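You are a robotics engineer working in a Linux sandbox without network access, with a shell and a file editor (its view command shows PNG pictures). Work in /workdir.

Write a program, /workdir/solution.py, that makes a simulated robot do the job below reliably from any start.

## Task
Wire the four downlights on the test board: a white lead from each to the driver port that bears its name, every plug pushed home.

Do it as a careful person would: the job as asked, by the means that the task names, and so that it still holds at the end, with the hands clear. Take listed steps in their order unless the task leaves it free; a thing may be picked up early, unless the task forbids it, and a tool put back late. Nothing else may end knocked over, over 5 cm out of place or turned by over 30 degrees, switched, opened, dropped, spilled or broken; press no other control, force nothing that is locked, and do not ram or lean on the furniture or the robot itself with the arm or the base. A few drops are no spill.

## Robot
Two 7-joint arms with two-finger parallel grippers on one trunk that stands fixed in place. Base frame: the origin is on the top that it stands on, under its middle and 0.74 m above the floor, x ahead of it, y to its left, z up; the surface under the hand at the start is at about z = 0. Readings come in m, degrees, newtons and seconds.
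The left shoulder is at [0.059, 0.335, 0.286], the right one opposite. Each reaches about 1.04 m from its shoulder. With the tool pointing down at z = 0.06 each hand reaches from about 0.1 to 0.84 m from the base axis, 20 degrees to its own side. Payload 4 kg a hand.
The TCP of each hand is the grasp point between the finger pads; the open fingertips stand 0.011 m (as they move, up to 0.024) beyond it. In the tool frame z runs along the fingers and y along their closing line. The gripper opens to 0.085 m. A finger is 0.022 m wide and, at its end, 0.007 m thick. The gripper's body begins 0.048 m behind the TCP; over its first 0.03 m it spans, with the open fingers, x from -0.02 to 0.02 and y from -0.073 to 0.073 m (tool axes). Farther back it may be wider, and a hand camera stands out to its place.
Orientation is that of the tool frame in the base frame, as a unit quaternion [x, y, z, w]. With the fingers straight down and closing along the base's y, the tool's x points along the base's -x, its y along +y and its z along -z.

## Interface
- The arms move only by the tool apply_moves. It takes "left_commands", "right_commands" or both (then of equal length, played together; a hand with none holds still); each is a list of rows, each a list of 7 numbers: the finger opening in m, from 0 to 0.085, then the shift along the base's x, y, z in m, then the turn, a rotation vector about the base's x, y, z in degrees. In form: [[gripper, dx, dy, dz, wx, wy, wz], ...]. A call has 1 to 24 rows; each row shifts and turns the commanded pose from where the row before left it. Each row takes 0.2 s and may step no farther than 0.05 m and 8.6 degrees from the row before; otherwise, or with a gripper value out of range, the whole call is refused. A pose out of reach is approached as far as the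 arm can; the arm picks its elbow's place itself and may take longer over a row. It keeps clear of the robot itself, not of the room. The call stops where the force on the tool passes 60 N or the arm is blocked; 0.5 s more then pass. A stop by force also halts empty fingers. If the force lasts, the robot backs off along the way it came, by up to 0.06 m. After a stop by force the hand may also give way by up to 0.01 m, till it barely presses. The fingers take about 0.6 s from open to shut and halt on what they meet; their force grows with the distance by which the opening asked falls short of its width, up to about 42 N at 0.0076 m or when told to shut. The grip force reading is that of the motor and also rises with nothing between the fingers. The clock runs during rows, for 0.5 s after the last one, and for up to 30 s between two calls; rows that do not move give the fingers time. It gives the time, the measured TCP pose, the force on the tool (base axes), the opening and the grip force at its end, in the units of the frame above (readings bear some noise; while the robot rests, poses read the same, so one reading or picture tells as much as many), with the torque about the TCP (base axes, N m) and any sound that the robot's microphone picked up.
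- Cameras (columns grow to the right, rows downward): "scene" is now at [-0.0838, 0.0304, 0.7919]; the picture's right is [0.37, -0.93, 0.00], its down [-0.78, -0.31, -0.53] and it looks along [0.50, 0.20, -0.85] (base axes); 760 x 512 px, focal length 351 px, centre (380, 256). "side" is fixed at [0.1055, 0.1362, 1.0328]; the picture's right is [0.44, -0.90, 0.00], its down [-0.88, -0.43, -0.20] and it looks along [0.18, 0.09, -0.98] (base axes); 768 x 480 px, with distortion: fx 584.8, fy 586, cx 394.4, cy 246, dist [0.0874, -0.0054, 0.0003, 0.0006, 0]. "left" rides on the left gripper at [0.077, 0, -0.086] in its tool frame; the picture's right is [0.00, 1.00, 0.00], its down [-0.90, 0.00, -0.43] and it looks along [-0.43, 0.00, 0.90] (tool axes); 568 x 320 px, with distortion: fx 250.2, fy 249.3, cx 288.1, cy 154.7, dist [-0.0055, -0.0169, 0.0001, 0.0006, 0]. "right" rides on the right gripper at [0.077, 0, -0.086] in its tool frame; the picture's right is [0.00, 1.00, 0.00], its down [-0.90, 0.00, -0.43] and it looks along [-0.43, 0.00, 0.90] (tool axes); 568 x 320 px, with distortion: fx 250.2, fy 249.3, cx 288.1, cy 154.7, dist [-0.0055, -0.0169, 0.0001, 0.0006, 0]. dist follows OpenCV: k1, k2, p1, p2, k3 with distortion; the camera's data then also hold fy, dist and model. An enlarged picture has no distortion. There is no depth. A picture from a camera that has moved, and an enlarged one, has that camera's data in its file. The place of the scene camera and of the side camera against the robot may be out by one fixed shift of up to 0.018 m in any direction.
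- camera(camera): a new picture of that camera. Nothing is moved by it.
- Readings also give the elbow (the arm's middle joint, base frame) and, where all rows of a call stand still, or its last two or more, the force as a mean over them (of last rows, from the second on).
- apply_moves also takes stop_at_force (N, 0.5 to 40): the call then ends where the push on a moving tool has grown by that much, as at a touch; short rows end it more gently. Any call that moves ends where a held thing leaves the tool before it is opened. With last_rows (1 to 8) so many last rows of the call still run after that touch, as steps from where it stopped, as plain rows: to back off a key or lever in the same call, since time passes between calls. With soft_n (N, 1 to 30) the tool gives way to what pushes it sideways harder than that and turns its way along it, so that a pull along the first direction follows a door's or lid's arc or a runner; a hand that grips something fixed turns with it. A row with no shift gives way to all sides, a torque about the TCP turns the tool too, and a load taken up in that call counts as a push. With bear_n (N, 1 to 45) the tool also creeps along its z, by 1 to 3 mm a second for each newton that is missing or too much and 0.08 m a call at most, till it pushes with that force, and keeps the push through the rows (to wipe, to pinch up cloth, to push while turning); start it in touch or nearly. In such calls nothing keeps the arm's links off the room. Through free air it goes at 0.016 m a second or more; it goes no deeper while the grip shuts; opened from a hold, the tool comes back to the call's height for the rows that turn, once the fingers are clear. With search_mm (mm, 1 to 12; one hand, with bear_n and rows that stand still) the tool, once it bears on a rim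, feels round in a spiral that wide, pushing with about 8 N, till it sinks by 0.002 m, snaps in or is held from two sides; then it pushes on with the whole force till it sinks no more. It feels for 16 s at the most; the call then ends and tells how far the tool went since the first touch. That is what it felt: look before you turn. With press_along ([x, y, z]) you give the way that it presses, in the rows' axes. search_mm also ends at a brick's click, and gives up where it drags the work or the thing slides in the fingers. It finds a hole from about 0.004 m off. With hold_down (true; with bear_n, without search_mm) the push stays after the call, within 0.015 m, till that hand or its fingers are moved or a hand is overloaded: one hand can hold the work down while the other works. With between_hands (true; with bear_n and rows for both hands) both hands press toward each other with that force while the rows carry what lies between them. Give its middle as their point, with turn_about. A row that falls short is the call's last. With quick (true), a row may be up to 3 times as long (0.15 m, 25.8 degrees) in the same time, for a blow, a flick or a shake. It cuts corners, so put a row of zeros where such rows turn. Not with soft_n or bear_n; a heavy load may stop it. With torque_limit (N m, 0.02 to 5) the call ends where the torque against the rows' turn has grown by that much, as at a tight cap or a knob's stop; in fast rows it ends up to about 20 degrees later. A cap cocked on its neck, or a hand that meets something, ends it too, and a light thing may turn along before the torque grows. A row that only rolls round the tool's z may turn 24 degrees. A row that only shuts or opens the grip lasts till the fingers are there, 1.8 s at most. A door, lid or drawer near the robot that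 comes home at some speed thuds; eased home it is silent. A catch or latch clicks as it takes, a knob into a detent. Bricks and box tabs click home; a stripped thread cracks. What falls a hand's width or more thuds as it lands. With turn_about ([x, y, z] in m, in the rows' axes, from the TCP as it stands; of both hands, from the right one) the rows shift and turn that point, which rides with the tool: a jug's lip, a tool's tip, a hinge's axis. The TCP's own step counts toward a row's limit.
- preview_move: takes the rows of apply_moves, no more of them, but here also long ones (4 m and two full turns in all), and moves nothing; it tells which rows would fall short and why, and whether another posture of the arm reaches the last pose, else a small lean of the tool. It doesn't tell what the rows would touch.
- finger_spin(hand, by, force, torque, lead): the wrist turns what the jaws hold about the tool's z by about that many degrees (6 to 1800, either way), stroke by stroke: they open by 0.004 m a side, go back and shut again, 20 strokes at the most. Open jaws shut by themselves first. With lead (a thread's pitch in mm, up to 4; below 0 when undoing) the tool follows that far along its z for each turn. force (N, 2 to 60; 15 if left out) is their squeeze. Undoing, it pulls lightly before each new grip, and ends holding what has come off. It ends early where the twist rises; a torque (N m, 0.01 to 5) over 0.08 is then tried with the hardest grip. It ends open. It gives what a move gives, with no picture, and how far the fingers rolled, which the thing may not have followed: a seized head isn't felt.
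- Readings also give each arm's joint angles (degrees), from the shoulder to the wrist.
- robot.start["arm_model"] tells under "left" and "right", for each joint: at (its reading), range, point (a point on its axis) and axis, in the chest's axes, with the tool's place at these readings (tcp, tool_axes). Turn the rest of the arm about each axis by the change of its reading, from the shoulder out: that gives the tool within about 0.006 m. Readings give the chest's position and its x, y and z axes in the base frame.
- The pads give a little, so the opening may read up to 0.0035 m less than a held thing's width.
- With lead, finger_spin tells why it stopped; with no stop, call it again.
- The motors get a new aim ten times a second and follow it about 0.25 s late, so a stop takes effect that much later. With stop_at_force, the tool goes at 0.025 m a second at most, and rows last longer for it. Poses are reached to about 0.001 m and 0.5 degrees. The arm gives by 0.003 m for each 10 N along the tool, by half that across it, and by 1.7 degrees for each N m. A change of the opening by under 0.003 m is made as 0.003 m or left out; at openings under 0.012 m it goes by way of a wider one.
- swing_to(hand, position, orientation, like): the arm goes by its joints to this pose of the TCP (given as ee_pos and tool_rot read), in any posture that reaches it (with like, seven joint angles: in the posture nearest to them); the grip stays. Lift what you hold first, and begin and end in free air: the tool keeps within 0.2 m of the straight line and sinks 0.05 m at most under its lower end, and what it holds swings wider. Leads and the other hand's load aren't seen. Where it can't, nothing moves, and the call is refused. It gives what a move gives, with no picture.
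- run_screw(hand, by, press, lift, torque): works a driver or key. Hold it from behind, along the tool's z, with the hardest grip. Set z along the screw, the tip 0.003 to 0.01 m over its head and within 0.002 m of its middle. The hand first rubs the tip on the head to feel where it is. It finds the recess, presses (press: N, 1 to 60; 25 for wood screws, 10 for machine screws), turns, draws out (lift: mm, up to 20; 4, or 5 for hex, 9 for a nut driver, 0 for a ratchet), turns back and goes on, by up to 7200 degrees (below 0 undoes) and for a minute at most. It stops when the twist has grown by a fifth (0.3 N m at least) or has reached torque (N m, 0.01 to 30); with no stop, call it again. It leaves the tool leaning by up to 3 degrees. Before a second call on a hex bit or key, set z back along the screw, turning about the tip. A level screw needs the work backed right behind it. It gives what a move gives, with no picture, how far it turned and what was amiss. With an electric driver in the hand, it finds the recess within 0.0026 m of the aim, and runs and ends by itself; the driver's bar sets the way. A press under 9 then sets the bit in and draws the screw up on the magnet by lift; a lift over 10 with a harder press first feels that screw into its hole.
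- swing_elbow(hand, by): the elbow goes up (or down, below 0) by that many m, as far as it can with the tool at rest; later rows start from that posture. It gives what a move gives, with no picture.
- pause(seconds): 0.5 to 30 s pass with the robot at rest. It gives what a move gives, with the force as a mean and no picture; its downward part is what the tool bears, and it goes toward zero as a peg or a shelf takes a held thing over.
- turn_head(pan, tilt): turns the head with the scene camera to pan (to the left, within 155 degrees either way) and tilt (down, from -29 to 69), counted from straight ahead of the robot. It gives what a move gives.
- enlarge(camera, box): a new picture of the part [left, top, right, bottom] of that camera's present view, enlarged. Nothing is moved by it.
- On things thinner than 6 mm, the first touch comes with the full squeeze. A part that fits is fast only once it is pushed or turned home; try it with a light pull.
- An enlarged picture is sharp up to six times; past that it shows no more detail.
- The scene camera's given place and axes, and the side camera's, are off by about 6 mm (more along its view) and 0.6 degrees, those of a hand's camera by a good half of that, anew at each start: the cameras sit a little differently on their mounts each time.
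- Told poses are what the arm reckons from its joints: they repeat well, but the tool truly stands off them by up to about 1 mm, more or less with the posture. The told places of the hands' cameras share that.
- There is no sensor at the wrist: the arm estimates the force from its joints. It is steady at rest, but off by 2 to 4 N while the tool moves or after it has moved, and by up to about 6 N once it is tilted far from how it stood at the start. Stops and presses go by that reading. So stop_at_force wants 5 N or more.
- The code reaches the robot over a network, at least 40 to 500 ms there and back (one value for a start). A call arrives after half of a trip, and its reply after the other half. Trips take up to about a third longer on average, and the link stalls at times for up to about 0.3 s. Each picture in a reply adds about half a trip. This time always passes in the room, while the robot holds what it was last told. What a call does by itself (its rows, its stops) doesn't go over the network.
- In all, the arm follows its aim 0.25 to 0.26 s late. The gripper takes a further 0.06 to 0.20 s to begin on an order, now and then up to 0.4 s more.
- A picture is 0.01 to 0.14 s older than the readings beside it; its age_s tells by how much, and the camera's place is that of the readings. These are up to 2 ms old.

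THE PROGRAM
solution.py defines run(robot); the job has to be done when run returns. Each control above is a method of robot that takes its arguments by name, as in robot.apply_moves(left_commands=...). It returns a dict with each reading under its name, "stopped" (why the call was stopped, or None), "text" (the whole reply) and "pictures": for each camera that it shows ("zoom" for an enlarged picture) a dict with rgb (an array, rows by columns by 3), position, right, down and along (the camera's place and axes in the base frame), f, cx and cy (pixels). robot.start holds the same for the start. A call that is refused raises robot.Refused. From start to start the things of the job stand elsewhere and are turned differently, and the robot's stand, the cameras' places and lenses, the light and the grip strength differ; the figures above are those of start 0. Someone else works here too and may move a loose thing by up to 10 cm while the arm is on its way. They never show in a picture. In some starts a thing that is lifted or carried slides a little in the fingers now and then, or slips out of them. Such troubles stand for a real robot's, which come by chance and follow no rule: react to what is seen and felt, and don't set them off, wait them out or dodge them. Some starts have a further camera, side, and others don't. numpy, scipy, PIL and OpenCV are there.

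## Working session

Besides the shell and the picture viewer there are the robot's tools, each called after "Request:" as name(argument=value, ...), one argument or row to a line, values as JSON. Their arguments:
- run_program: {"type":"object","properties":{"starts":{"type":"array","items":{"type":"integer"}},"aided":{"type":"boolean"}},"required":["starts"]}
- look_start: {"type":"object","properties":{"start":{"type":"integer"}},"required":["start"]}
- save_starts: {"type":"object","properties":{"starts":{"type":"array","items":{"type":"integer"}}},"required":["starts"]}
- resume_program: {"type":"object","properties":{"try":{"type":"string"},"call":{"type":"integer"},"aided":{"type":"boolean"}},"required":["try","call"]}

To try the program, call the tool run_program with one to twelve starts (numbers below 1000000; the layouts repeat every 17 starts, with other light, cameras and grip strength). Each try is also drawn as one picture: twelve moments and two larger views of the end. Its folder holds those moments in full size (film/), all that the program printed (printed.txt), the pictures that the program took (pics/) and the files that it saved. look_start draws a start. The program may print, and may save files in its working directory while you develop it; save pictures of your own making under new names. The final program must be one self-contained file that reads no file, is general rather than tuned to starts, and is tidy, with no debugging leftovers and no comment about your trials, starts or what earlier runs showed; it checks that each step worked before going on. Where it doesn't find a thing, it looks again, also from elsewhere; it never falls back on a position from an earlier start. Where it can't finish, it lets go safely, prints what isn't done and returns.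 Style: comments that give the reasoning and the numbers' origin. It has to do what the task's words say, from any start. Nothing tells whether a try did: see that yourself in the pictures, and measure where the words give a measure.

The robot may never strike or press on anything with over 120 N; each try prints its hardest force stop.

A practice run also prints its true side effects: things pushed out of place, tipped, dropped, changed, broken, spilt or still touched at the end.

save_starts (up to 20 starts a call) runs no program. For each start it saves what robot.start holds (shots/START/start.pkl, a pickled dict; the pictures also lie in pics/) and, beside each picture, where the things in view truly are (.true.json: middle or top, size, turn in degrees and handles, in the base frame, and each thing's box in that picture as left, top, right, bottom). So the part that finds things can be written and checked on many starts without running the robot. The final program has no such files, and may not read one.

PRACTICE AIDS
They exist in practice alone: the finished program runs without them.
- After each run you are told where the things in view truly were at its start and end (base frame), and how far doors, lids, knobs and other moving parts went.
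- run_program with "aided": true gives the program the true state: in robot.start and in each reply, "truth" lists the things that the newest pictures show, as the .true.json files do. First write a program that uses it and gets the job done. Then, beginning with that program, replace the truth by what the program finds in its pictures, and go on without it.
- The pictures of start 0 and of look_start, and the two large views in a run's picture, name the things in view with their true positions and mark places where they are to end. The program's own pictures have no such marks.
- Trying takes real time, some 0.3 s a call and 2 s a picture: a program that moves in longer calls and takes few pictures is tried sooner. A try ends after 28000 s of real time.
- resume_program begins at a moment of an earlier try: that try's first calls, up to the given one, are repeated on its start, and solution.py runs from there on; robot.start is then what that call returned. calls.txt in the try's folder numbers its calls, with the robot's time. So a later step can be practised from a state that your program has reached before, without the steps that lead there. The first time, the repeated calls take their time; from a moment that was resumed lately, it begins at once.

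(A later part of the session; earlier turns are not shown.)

View /workdir/tmp/m_scene_0.png

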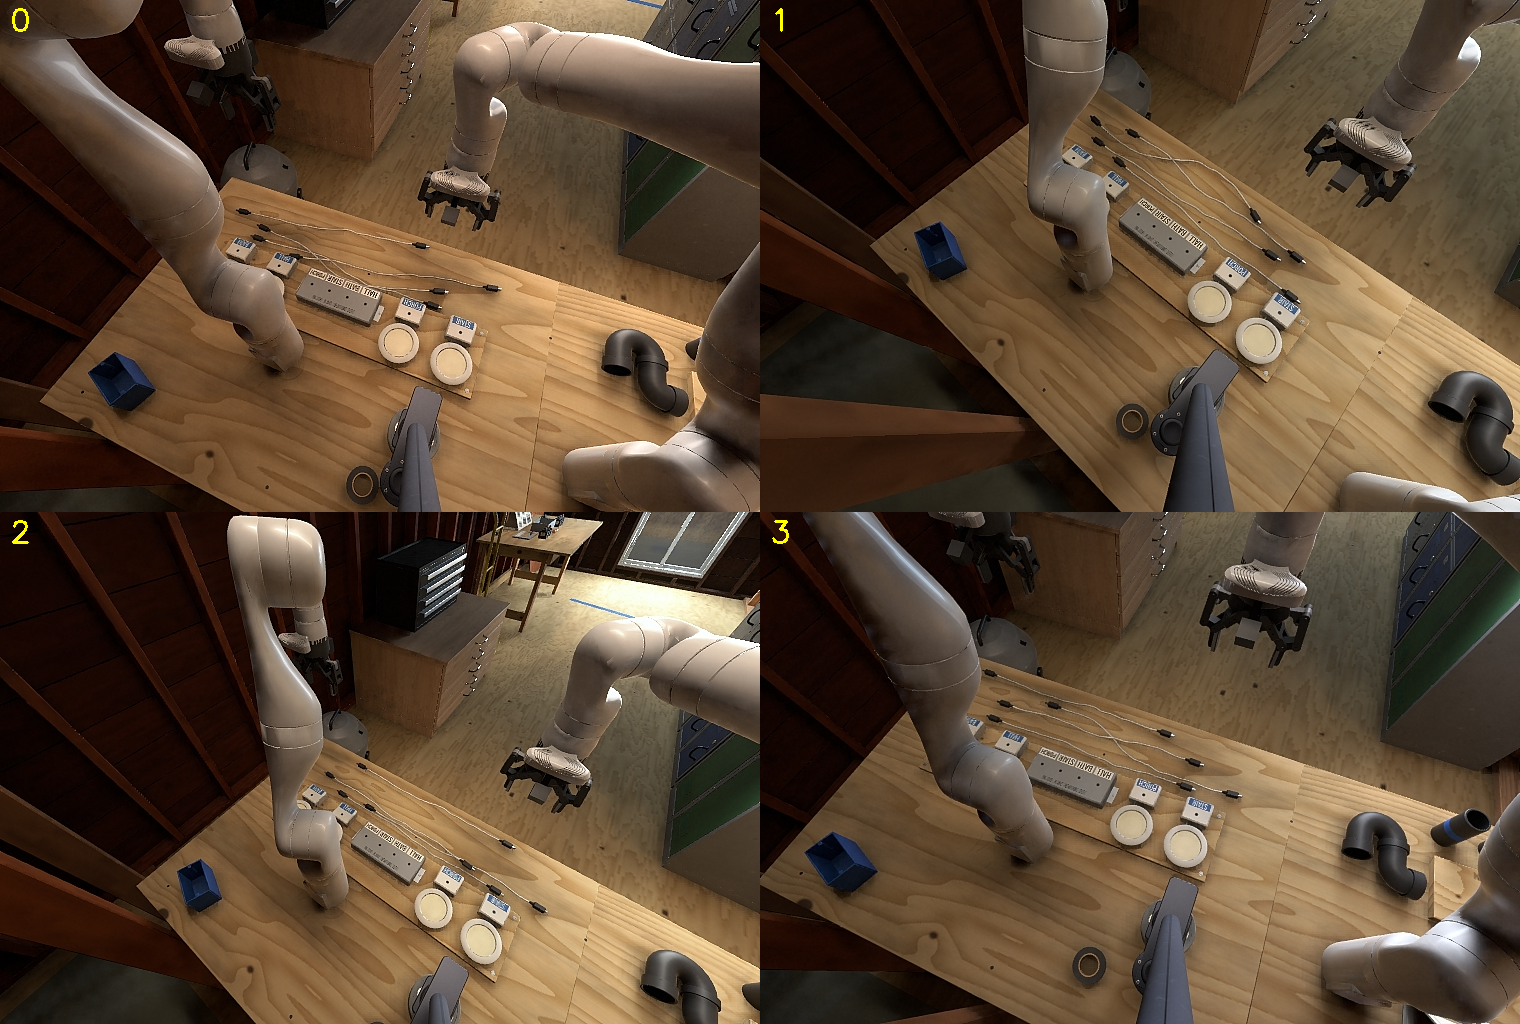

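View /workdir/tmp/m_side_0.png

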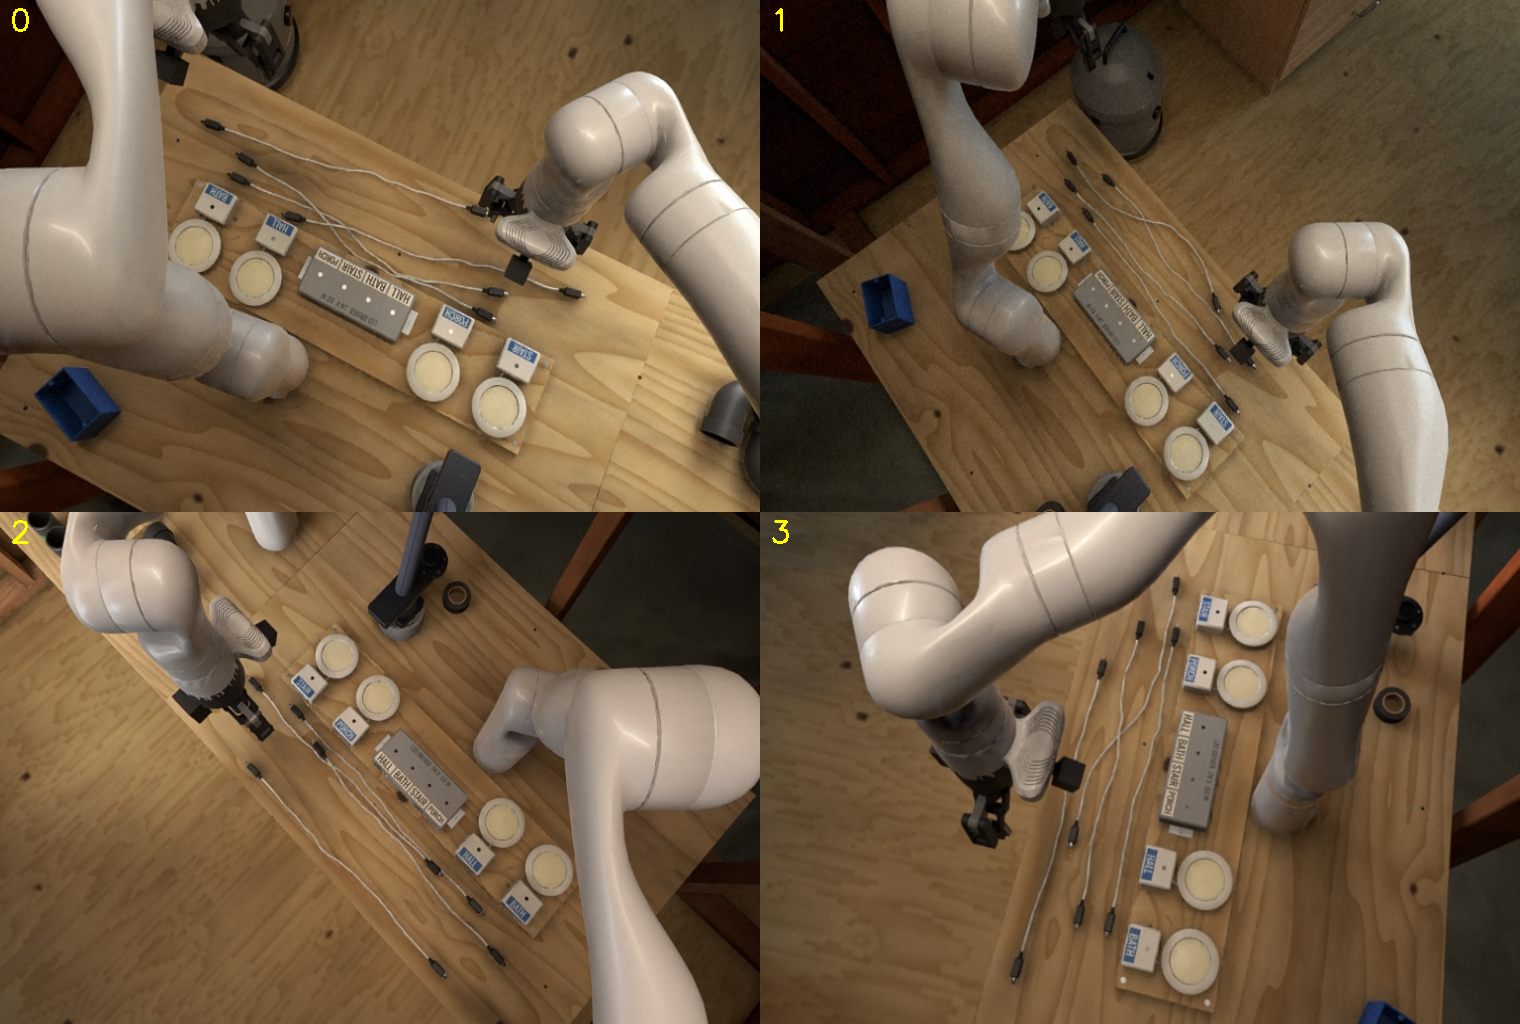

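View /workdir/tmp/m_side_1.png

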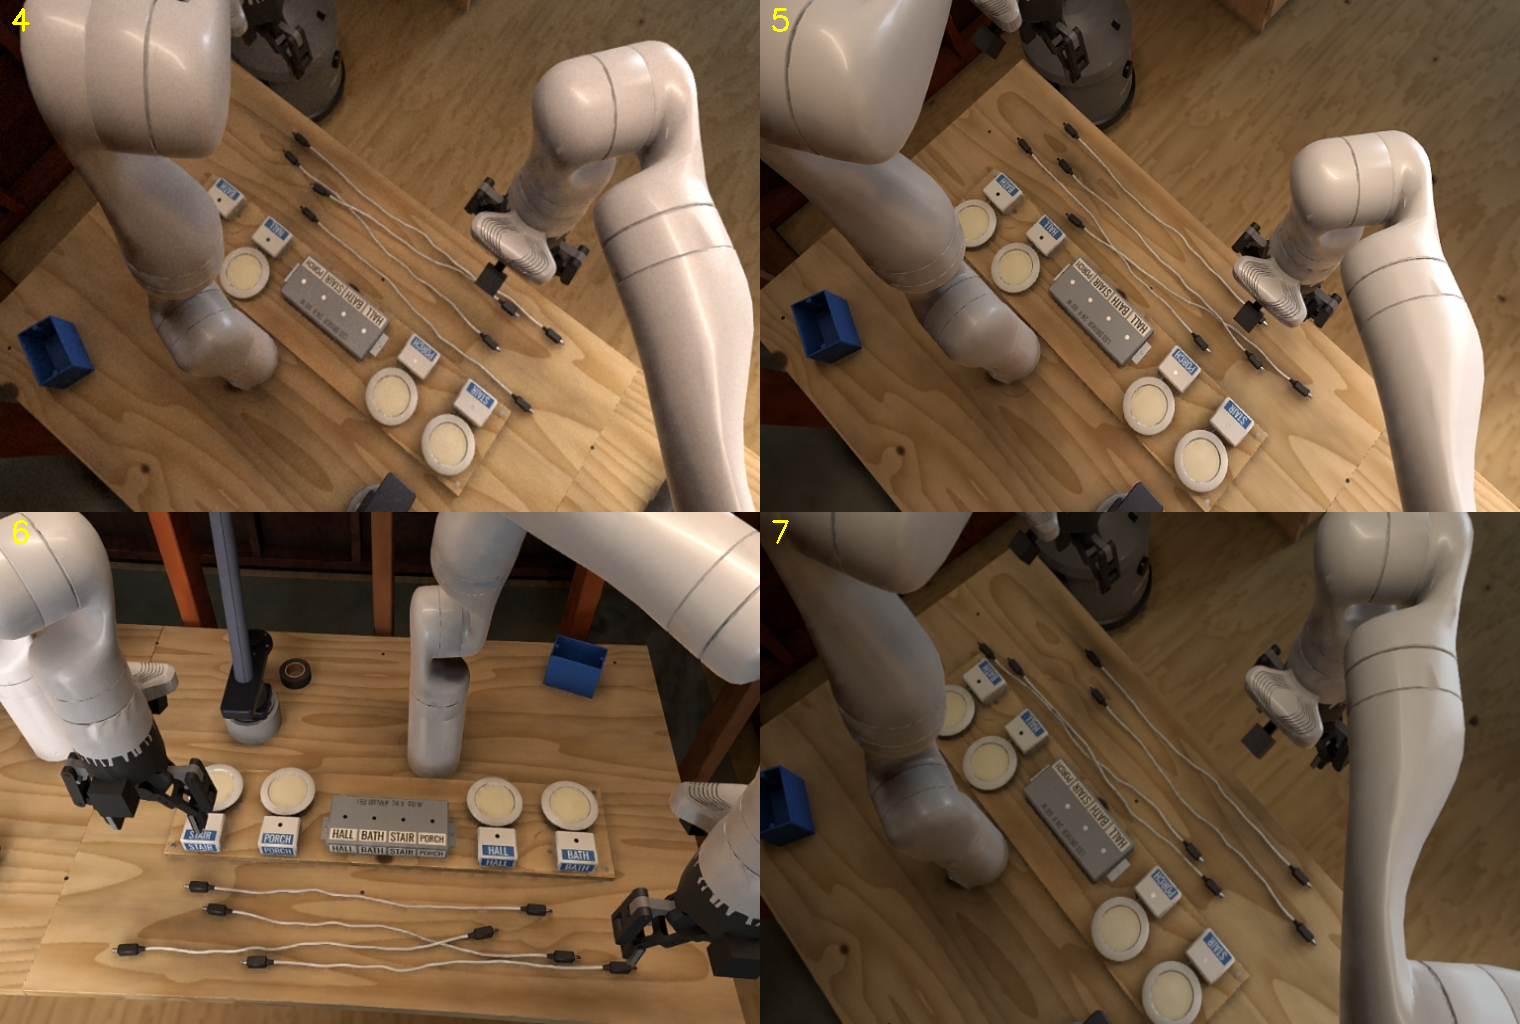

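View /workdir/tmp/m_side_2.png

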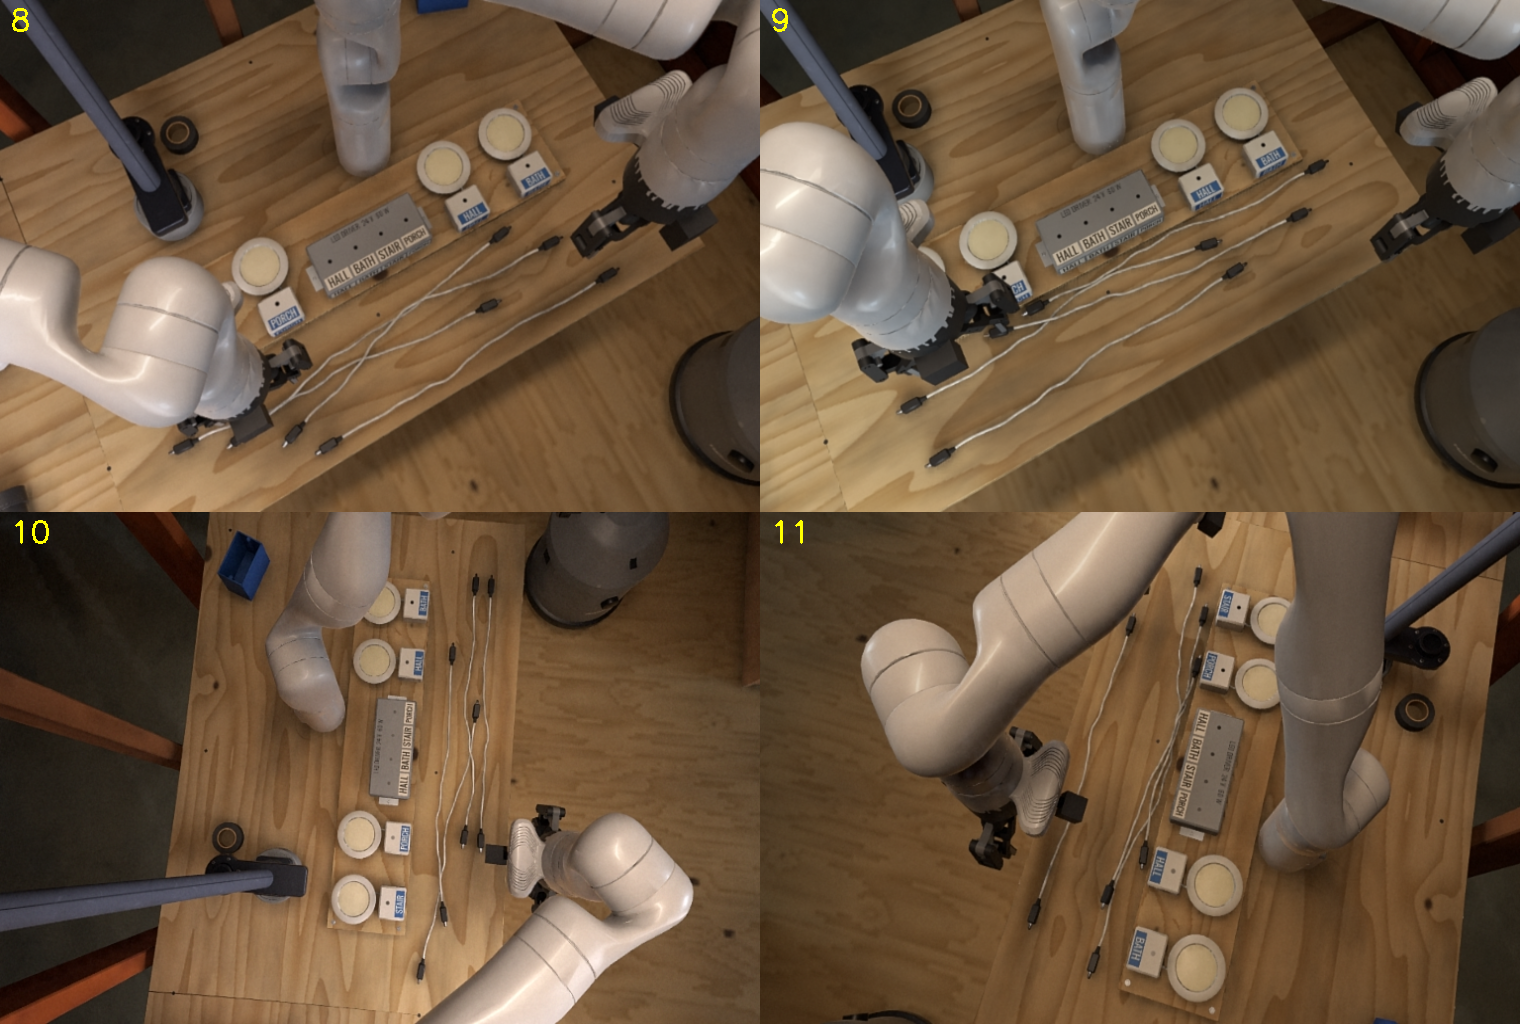

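View /workdir/tmp/m_side_3.png

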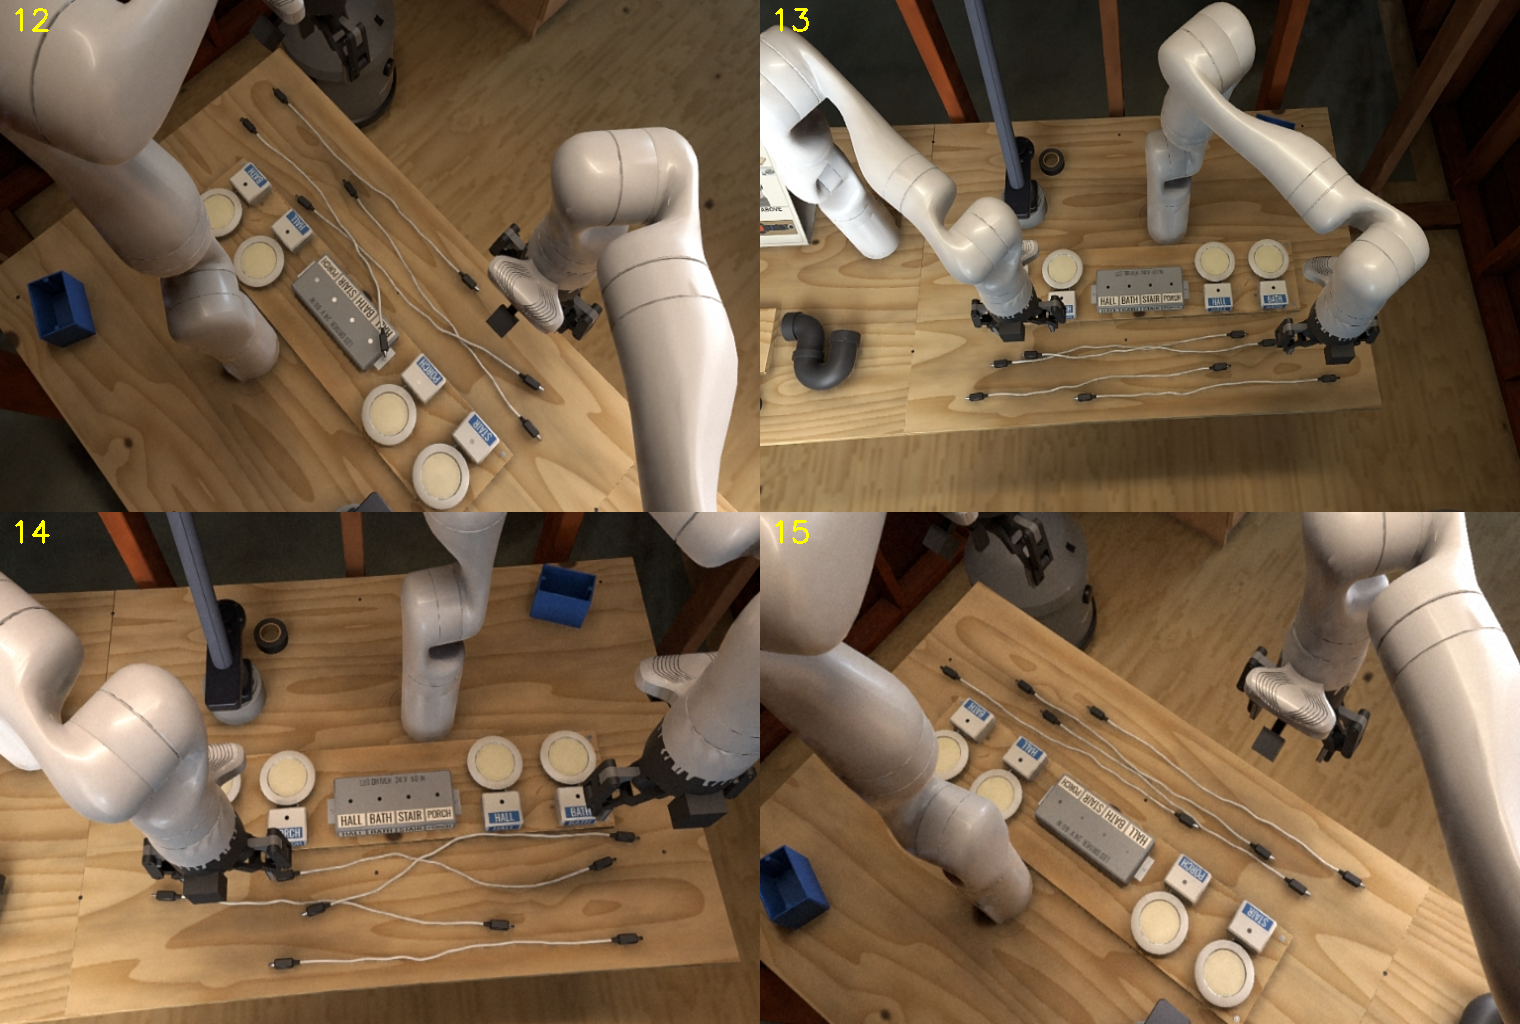

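```bash
cd /workdir; cat > tmp/tr.py <<'E'
import json,glob
for s in range(17):
    th={}
    for f in glob.glob(f'shots/{s}/pics/*.true.json'):
        for t in json.load(open(f))['things']:
            th[(t['name'],tuple(t['centre']))]=t
    print(s, set(k[0] for k in th))
    print('   ',[(t['centre'],t['tilt']) for k,t in th.items() if k[0]=='lead plug'])
E
python3 tmp/tr.py
```

```text
0 {'lead plug', 'light lead'}
    [([0.439, 0.128, 0.007], 90), ([0.362, 0.634, 0.007], 90), ([0.384, -0.076, 0.007], 90), ([0.283, 0.424, 0.007], 87), ([0.285, 0.047, 0.007], 90), ([0.334, 0.549, 0.007], 90), ([0.327, 0.044, 0.007], 90), ([0.299, 0.545, 0.007], 90)]
1 {'lead plug', 'light lead'}
    [([0.406, 0.135, 0.007], 90), ([0.371, 0.617, 0.007], 90), ([0.379, 0.008, 0.007], 90), ([0.403, 0.515, 0.007], 90), ([0.346, 0.052, 0.007], 90), ([0.324, 0.563, 0.007], 90), ([0.292, -0.032, 0.007], 90), ([0.312, 0.48, 0.007], 90)]
2 {'lead plug', 'light lead'}
    [([0.435, 0.004, 0.007], 90), ([0.432, 0.515, 0.007], 90), ([0.317, -0.119, 0.007], 90), ([0.311, 0.392, 0.008], 90), ([0.314, 0.069, 0.008], 90), ([0.339, 0.58, 0.007], 90), ([0.295, -0.017, 0.007], 90), ([0.304, 0.495, 0.007], 90)]
3 {'lead plug', 'light lead'}
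    [([0.421, 0.157, 0.007], 90), ([0.425, 0.668, 0.007], 90), ([0.322, -0.04, 0.007], 90), ([0.393, 0.456, 0.007], 90), ([0.369, 0.064, 0.007], 90), ([0.35, 0.574, 0.007], 90), ([0.3, 0.063, 0.007], 90), ([0.299, 0.574, 0.007], 90)]
4 {'lead plug', 'light lead'}
    [([0.41, 0.008, 0.007], 88), ([0.424, 0.519, 0.007], 90), ([0.42, -0.082, 0.007], 90), ([0.368, 0.425, 0.007], 88), ([0.342, 0.002, 0.007], 90), ([0.383, 0.511, 0.007], 90), ([0.293, -0.099, 0.007], 90), ([0.319, 0.412, 0.007], 90)]
5 {'lead plug', 'light lead'}
    [([0.409, 0.045, 0.007], 90), ([0.425, 0.557, 0.007], 90), ([0.368, -0.087, 0.007], 90), ([0.302, 0.419, 0.007], 90), ([0.346, 0.0, 0.007], 89), ([0.364, 0.512, 0.007], 90), ([0.303, 0.091, 0.007], 90), ([0.338, 0.602, 0.007], 90)]
6 {'lead plug', 'light lead'}
    [([0.423, 0.085, 0.007], 90), ([0.399, 0.596, 0.007], 90), ([0.414, -0.1, 0.007], 90), ([0.364, 0.408, 0.007], 88), ([0.352, 0.011, 0.007], 90), ([0.39, 0.52, 0.007], 90), ([0.318, -0.024, 0.007], 90), ([0.325, 0.487, 0.007], 90)]
7 {'lead plug', 'light lead'}
    [([0.433, -0.044, 0.007], 90), ([0.417, 0.468, 0.007], 90), ([0.379, -0.105, 0.007], 90), ([0.378, 0.407, 0.007], 90), ([0.328, 0.099, 0.007], 90), ([0.279, 0.607, 0.007], 90), ([0.315, 0.038, 0.007], 90), ([0.3, 0.548, 0.007], 90)]
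8 {'lead plug', 'light lead'}
    [([0.442, 0.07, 0.007], 90), ([0.435, 0.582, 0.007], 90), ([0.338, -0.121, 0.007], 90), ([0.385, 0.388, 0.007], 90), ([0.403, 0.03, 0.007], 90), ([0.348, 0.529, 0.007], 90), ([0.368, -0.043, 0.007], 88), ([0.297, 0.463, 0.007], 90)]
9 {'lead plug', 'light lead'}
    [([0.324, -0.104, 0.007], 90), ([0.32, 0.402, 0.007], 90), ([0.408, -0.091, 0.007], 90), ([0.376, 0.419, 0.007], 90), ([0.282, 0.113, 0.007], 90), ([0.291, 0.624, 0.007], 90), ([0.288, 0.049, 0.007], 89), ([0.346, 0.556, 0.007], 90)]
10 {'lead plug', 'light lead'}
    [([0.413, 0.101, 0.007], 90), ([0.398, 0.612, 0.007], 90), ([0.308, -0.151, 0.007], 90), ([0.386, 0.354, 0.007], 90), ([0.378, 0.104, 0.007], 90), ([0.365, 0.613, 0.007], 90), ([0.346, -0.044, 0.007], 88), ([0.326, 0.466, 0.007], 90)]
11 {'lead plug', 'light lead'}
    [([0.416, 0.035, 0.007], 90), ([0.429, 0.546, 0.007], 90), ([0.32, -0.093, 0.007], 90), ([0.283, 0.414, 0.007], 88), ([0.277, 0.078, 0.007], 86), ([0.317, 0.586, 0.007], 90), ([0.29, -0.02, 0.007], 90), ([0.324, 0.488, 0.009], 90)]
12 {'lead plug', 'light lead'}
    [([0.416, 0.15, 0.007], 90), ([0.399, 0.662, 0.007], 90), ([0.319, -0.084, 0.007], 90), ([0.374, 0.425, 0.007], 90), ([0.227, 0.173, 0.051], 90), ([0.314, 0.655, 0.007], 90), ([0.373, -0.038, 0.007], 90), ([0.293, 0.464, 0.007], 90)]
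13 {'lead plug', 'light lead'}
    [([0.424, 0.136, 0.007], 90), ([0.411, 0.648, 0.007], 90), ([0.411, -0.087, 0.007], 90), ([0.378, 0.423, 0.007], 90), ([0.333, 0.022, 0.007], 88), ([0.334, 0.532, 0.007], 90), ([0.348, -0.041, 0.007], 90), ([0.314, 0.467, 0.007], 90)]
14 {'lead plug', 'light lead'}
    [([0.43, 0.08, 0.007], 90), ([0.432, 0.592, 0.007], 90), ([0.321, -0.099, 0.007], 90), ([0.401, 0.405, 0.007], 90), ([0.359, 0.129, 0.007], 89), ([0.286, 0.622, 0.007], 90), ([0.306, 0.082, 0.007], 90), ([0.324, 0.579, 0.007], 90)]
15 {'lead plug', 'light lead'}
    [([0.321, 0.147, 0.007], 90), ([0.289, 0.657, 0.007], 90), ([0.401, -0.124, 0.007], 90), ([0.386, 0.387, 0.007], 90), ([0.352, 0.015, 0.007], 90), ([0.349, 0.527, 0.007], 90), ([0.339, -0.059, 0.007], 90), ([0.33, 0.453, 0.007], 90)]
16 {'lead plug', 'light lead'}
    [([0.413, -0.004, 0.007], 90), ([0.414, 0.507, 0.007], 90), ([0.379, -0.028, 0.007], 90), ([0.38, 0.483, 0.007], 90), ([0.355, 0.098, 0.007], 90), ([0.354, 0.609, 0.007], 90), ([0.295, 0.081, 0.007], 90), ([0.297, 0.593, 0.007], 90)]
```

```bash
cd /workdir; cat > solution.py <<'E'
import numpy as np, os, sys, time, pickle
from scipy.spatial.transform import Rotation as Rot
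def pose(r,h): return np.array(r[h+'_ee_pos']), Rot.from_quat(r[h+'_tool_rot']).as_matrix()
def rows(p0,R0,p1,R1,g):
    w=Rot.from_matrix(R1@R0.T).as_rotvec(degrees=True); d=p1-p0
    n=int(max(1,np.ceil(np.linalg.norm(d)/0.04),np.ceil(np.linalg.norm(w)/8)))
    return [[g,*map(float,d/n),*map(float,w/n)]]*n
DOWN=np.diag([-1.,1,-1])
def run(robot):
    print(os.getcwd(), os.listdir('.'), sys.version, dir(robot))
    r=robot.start
    def go(h,p,R,g=0.085):
        nonlocal r
        t=time.time()
        r=robot.apply_moves(**{h+'_commands':rows(*pose(r,h),np.array(p),R,g)})
        print(r['text'], list(r.keys()), list(r['pictures']), time.time()-t)
    Ry=lambda a: Rot.from_euler('y',a,degrees=True).as_matrix()
    go('right',[0.42,0.128,0.06],Ry(0)@DOWN)
    t=time.time()
    c=robot.camera(camera='right'); print(c.keys(), time.time()-t)
    z=robot.enlarge(camera='right',box=[224,120,344,210]); print(z['text'],{k:(v if k!='rgb' else v.shape) for k,v in z['pictures']['zoom'].items()}, time.time()-t)
    z=robot.enlarge(camera='right',box=[0,0,568,320]); print({k:(v if k!='rgb' else v.shape) for k,v in z['pictures']['zoom'].items()})
    go('right',[0.24,0.22,0.12],Ry(10)@DOWN)
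    c=robot.camera(camera='right')
    z=robot.enlarge(camera='right',box=[184,60,384,260]); print({k:(v if k!='rgb' else v.shape) for k,v in z['pictures']['zoom'].items()})
    z=robot.enlarge(camera='side',box=[380,100,620,340]); print({k:(v if k!='rgb' else v.shape) for k,v in z['pictures']['zoom'].items()})
    p=robot.preview_move(right_commands=[[0.085,0,0.5,0,45,0,0]]); print(p)
    p=robot.preview_move(left_commands=[[0.085,-0.15,-0.2,-0.25,0,45,0]]); print(p)
E
```

```text
(no output)
```

Request:
run_program(
  starts=[0],
  aided=true,
)

```text
start 0: the program ran to its end; ended at 5 s after 10 calls; force stops 0; side effects: none; picture: runs/002_start0/film.png
truly, at the start (base frame, m): light lead middle [0.401, 0.381, 0.003]; lead plug middle [0.439, 0.128, 0.007], turned 50.0 degrees; lead plug middle [0.362, 0.634, 0.007], turned 85.0 degrees; light lead middle [0.335, 0.174, 0.004]; lead plug middle [0.384, -0.076, 0.007], turned 23.0 degrees; lead plug middle [0.283, 0.424, 0.007], turned 103.0 degrees; light lead middle [0.296, 0.299, 0.004]; lead plug middle [0.285, 0.047, 0.007], turned 86.0 degrees; lead plug middle [0.334, 0.549, 0.007], turned 95.0 degrees; light lead middle [0.3, 0.292, 0.003]; lead plug middle [0.327, 0.044, 0.007], turned 73.0 degrees; lead plug middle [0.299, 0.545, 0.007], turned 110.0 degrees
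truly, at the end (base frame, m): light lead middle [0.401, 0.381, 0.003]; lead plug middle [0.439, 0.128, 0.007], turned 50.0 degrees; lead plug middle [0.362, 0.634, 0.007], turned 85.0 degrees; light lead middle [0.335, 0.174, 0.004]; lead plug middle [0.384, -0.076, 0.007], turned 23.0 degrees; lead plug middle [0.283, 0.424, 0.007], turned 103.0 degrees; light lead middle [0.296, 0.299, 0.004]; lead plug middle [0.285, 0.047, 0.007], turned 86.0 degrees; lead plug middle [0.334, 0.549, 0.007], turned 95.0 degrees; light lead middle [0.3, 0.292, 0.003]; lead plug middle [0.327, 0.044, 0.007], turned 73.0 degrees; lead plug middle [0.299, 0.545, 0.007], turned 110.0 degrees; electrical tape roll middle [-0.11, 0.06, 0.01], turned 90.0 degrees
entre': [0.327, 0.044, 0.007], 'size': [0.013, 0.013, 0.048], 'yaw': 73.0, 'tilt': 90, 'foot_top_z': [0.0, 0.013]}, {'name': 'lead plug', 'centre': [0.299, 0.545, 0.007], 'size': [0.013, 0.013, 0.048], 'yaw': 110.0, 'tilt': 90, 'foot_top_z': [0.0, 0.013]}, {'name': 'electrical tape roll', 'centre': [-0.11, 0.06, 0.01], 'size': [0.06, 0.06, 0.019], 'yaw': 90.0, 'tilt': 0, 'foot_top_z': [0.0, 0.019]}], 'pictures': {}}
{'stopped': None, 'text': 'every row is in reach', 'every row is in reach': '', 'truth': [{'name': 'light lead', 'centre': [0.401, 0.381, 0.003], 'corners': [[0.365, 0.612, 0.006], [0.365, 0.612, 0.006], [0.436, 0.149, 0.006], [0.436, 0.149, 0.006]], 'top_z': 0.006}, {'name': 'lead plug', 'centre': [0.439, 0.128, 0.007], 'size': [0.013, 0.013, 0.048], 'yaw': 50.0, 'tilt': 90, 'foot_top_z': [0.0, 0.013]}, {'name': 'lead plug', 'centre': [0.362, 0.634, 0.007], 'size': [0.013, 0.013, 0.048], 'yaw': 85.0, 'tilt': 90, 'foot_top_z': [0.0, 0.013]}, {'name': 'light lead', 'centre': [0.335, 0.174, 0.004], 'corners': [[0.288,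 0.403, 0.008], [0.288, 0.403, 0.008], [0.38, -0.055, 0.006], [0.38, -0.055, 0.006]], 'top_z': 0.008}, {'name': 'lead plug', 'centre': [0.384, -0.076, 0.007], 'size': [0.013, 0.013, 0.048], 'yaw': 23.0, 'tilt': 90, 'foot_top_z': [0.0, 0.013]}, {'name': 'lead plug', 'centre': [0.283, 0.424, 0.007], 'size': [0.013, 0.013, 0.048], 'yaw': 103.0, 'tilt': 87, 'foot_top_z': [0.0, 0.015]}, {'name': 'light lead', 'centre': [0.296, 0.299, 0.004], 'corners': [[0.332, 0.528, 0.006], [0.285, 0.068, 0.006], [0.285, 0.068, 0.006], [0.332, 0.528, 0.006]], 'top_z': 0.006}, {'name': 'lead plug', 'centre': [0.285, 0.047, 0.007], 'size': [0.013, 0.013, 0.048], 'yaw': 86.0, 'tilt': 90, 'foot_top_z': [0.0, 0.013]}, {'name': 'lead plug', 'centre': [0.334, 0.549, 0.007], 'size': [0.013, 0.013, 0.048], 'yaw': 95.0, 'tilt': 90, 'foot_top_z': [0.0, 0.013]}, {'name': 'light lead', 'centre': [0.3, 0.292, 0.003], 'corners': [[0.3, 0.523, 0.006], [0.3, 0.523, 0.006], [0.32, 0.065, 0.006], [0.32, 0.065, 0.006]], 'top_z': 0.006}, {'name': 'lead plug', 'centre': [0.327, 0.044, 0.007], 'size': [0.013, 0.013, 0.048], 'yaw': 73.0, 'tilt': 90, 'foot_top_z': [0.0, 0.013]}, {'name': 'lead plug', 'centre': [0.299, 0.545, 0.007], 'size': [0.013, 0.013, 0.048], 'yaw': 110.0, 'tilt': 90, 'foot_top_z': [0.0, 0.013]}, {'name': 'electrical tape roll', 'centre': [-0.11, 0.06, 0.01], 'size': [0.06, 0.06, 0.019], 'yaw': 90.0, 'tilt': 0, 'foot_top_z': [0.0, 0.019]}], 'pictures': {}}
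```

```bash
cd /workdir; ls -R runs/002_start0 | head -60; cut -c1-700 runs/002_start0/printed.txt | grep -v '^\(left_\|chest\|head\)' | head -70; cat runs/002_start0/calls.txt | cut -c1-200
```

```text
runs/002_start0:
calls.txt
film
film.png
pics
printed.txt
solution.py

runs/002_start0/film:
00_0s.png
01_0s.png
02_0s.png
03_5s.png
04_5s.png
05_5s.png
06_5s.png
07_5s.png
08_5s.png
09_5s.png
10_5s.png
11_5s.png

runs/002_start0/pics:
000_left.json
000_left.png
000_right.json
000_right.png
000_scene.json
000_scene.png
000_side.json
000_side.png
002_right.json
002_right.png
003_zoom.json
003_zoom.png
004_zoom.json
004_zoom.png
006_right.json
006_right.png
007_zoom.json
007_zoom.png
008_zoom.json
008_zoom.png
/workdir/runs/002_start0 ['.link', 'solution.py', 'printed.txt', 'pics'] 3.13.15 (main, Aug  5 2026, 12:25:43) [GCC 15.3.0] ['Refused', '__class__', '__delattr__', '__dict__', '__dir__', '__doc__', '__eq__', '__firstlineno__', '__format__', '__ge__', '__getattr__', '__getattribute__', '__getstate__', '__gt__', '__hash__', '__init__', '__init_subclass__', '__le__', '__lt__', '__module__', '__ne__', '__new__', '__reduce__', '__reduce_ex__', '__repr__', '__setattr__', '__sizeof__', '__static_attributes__', '__str__', '__subclasshook__', '__weakref__', '_answer', '_n', 'start']
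clock: 1.6
right_ee_pos: [0.4198, 0.1281, 0.0602]
right_tool_rot: [0.0, 1.0, -0.001, 0.0]
right_contact_force: [1.5, 1.4, 1.5]
right_wrist_torque: [-0.21, 0.16, 0.04]
right_opening: 0.0852
right_gripper_force: 0.1
right_joint angles: [51.3, 50.9, -0.8, 74.3, 0.8, 54.9, 127.7]
right_elbow: [0.2679, -0.078, 0.551]
right joints allow a turn about the tool's z of: [340.0, -80.0]
dict_keys(['stopped', 'text', 'taken', 'truth', 'pictures']) 0.42806339263916016
3.53 times; it has an f, cx and cy of its own {'position': array([0.3416, 0.1279, 0.1463]), 'right': array([-0.0013,  1.    , -0.0017]), 'down': array([0.9028, 0.0019, 0.43  ]), 'along': array([ 0.43  , -0.001 , -0.9028]), 'f': 882.7, 'cx': 298.5, 'cy': 123.0, 'age_s': 0.05, 'rgb': (319, 568, 3)} 0.8177592754364014
{'position': array([0.3417, 0.1278, 0.1466]), 'right': array([-0.0013,  1.    , -0.0014]), 'down': array([0.9027, 0.0019, 0.4303]), 'along': array([ 4.303e-01, -7.000e-04, -9.027e-01]), 'f': 227.0, 'cx': 290.5, 'cy': 153.6, 'age_s': 0.026, 'rgb': (319, 568, 3)}
clock: 4.1
right_ee_pos: [0.2399, 0.2196, 0.1202]
right_tool_rot: [0.0, 0.996, 0.002, -0.085]
right_contact_force: [1.6, 1.0, 0.4]
right_wrist_torque: [-0.05, 0.05, 0.14]
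right_opening: 0.0852
right_gripper_force: 0.0
right_joint angles: [64.1, 48.7, -5.8, 67.9, -5.2, 67.2, 114.1]
right_elbow: [0.2029, -0.0492, 0.564]
right joints allow a turn about the tool's z of: [320.0, -90.0]
{'position': array([0.1778, 0.2195, 0.2185]), 'right': array([1.0e-04, 1.0e+00, 4.4e-03]), 'down': array([ 0.9635, -0.0013,  0.2678]), 'along': array([ 0.2678,  0.0042, -0.9635]), 'f': 396.1, 'cx': 290.7, 'cy': 151.0, 'age_s': 0.046, 'rgb': (319, 568, 3)}
{'position': array([0.1055, 0.1362, 1.0328]), 'right': array([ 0.4403, -0.8978,  0.    ]), 'down': array([-0.8802, -0.4317, -0.1971]), 'along': array([ 0.1769,  0.0868, -0.9804]), 'f': 1176.6, 'cx': 174.5, 'cy': 291.5, 'age_s': 0.091, 'rgb': (480, 768, 3)}
{'stopped': None, 'text': 'right hand would fall short: row 1 (row 1: joint 4 at its end (1 is at the shoulder); short by 0.237 m and 21.0 degrees; no clear posture reaches the last pose from here)', 'right hand would fall short': 'row 1 (row 1: joint 4 at its end (1 is at the shoulder); short by 0.237 m and 21.0 degrees; no clear posture reaches the last pose from here)', 'truth': [{'name': 'light lead', 'centre': [0.401, 0.381, 0.003], 'corners': [[0.365, 0.612, 0.006], [0.365, 0.612, 0.006], [0.436, 0.149, 0.006], [0.436, 0.149, 0.006]], 'top_z': 0.006}, {'name': 'lead plug', 'centre': [0.439, 0.128, 0.007], 'size': [0.013, 0.013, 0.048], 'yaw': 50.0, 'tilt': 90, 'foot_top_z': [0.0, 0.013
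{'stopped': None, 'text': 'every row is in reach', 'every row is in reach': '', 'truth': [{'name': 'light lead', 'centre': [0.401, 0.381, 0.003], 'corners': [[0.365, 0.612, 0.006], [0.365, 0.612, 0.006], [0.436, 0.149, 0.006], [0.436, 0.149, 0.006]], 'top_z': 0.006}, {'name': 'lead plug', 'centre': [0.439, 0.128, 0.007], 'size': [0.013, 0.013, 0.048], 'yaw': 50.0, 'tilt': 90, 'foot_top_z': [0.0, 0.013]}, {'name': 'lead plug', 'centre': [0.362, 0.634, 0.007], 'size': [0.013, 0.013, 0.048], 'yaw': 85.0, 'tilt': 90, 'foot_top_z': [0.0, 0.013]}, {'name': 'light lead', 'centre': [0.335, 0.174, 0.004], 'corners': [[0.288, 0.403, 0.008], [0.288, 0.403, 0.008], [0.38, -0.055, 0.006], [0.38, -0.055, 
1 1.6 s apply_moves
2 1.8 s camera
3 2.0 s enlarge
4 2.2 s enlarge
5 4.1 s apply_moves
6 4.3 s camera
7 4.5 s enlarge
8 4.7 s enlarge
9 4.9 s preview_move
10 5.1 s preview_move
```

```bash
cd /workdir; cat > tmp/cat.py <<'E'
import sys,cv2,numpy as np
# usage: cat.py out cols files...
out,cols=sys.argv[1],int(sys.argv[2])
ims=[]
for f in sys.argv[3:]:
    im=cv2.imread(f); cv2.putText(im,f.split('/')[-1][:-4],(4,14),0,0.45,(0,255,255),1); ims.append(im)
H=max(i.shape[0] for i in ims);W=max(i.shape[1] for i in ims)
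rows=(len(ims)+cols-1)//cols
M=np.zeros((rows*H,cols*W,3),np.uint8)
for k,i in enumerate(ims): M[k//cols*H:k//cols*H+i.shape[0],k%cols*W:k%cols*W+i.shape[1]]=i
cv2.imwrite(out,M)
E
P=runs/002_start0/pics; python3 tmp/cat.py tmp/a.png 2 $P/002_right.png $P/003_zoom.png $P/006_right.png $P/007_zoom.png $P/008_zoom.png
```

```text
(no output)
```

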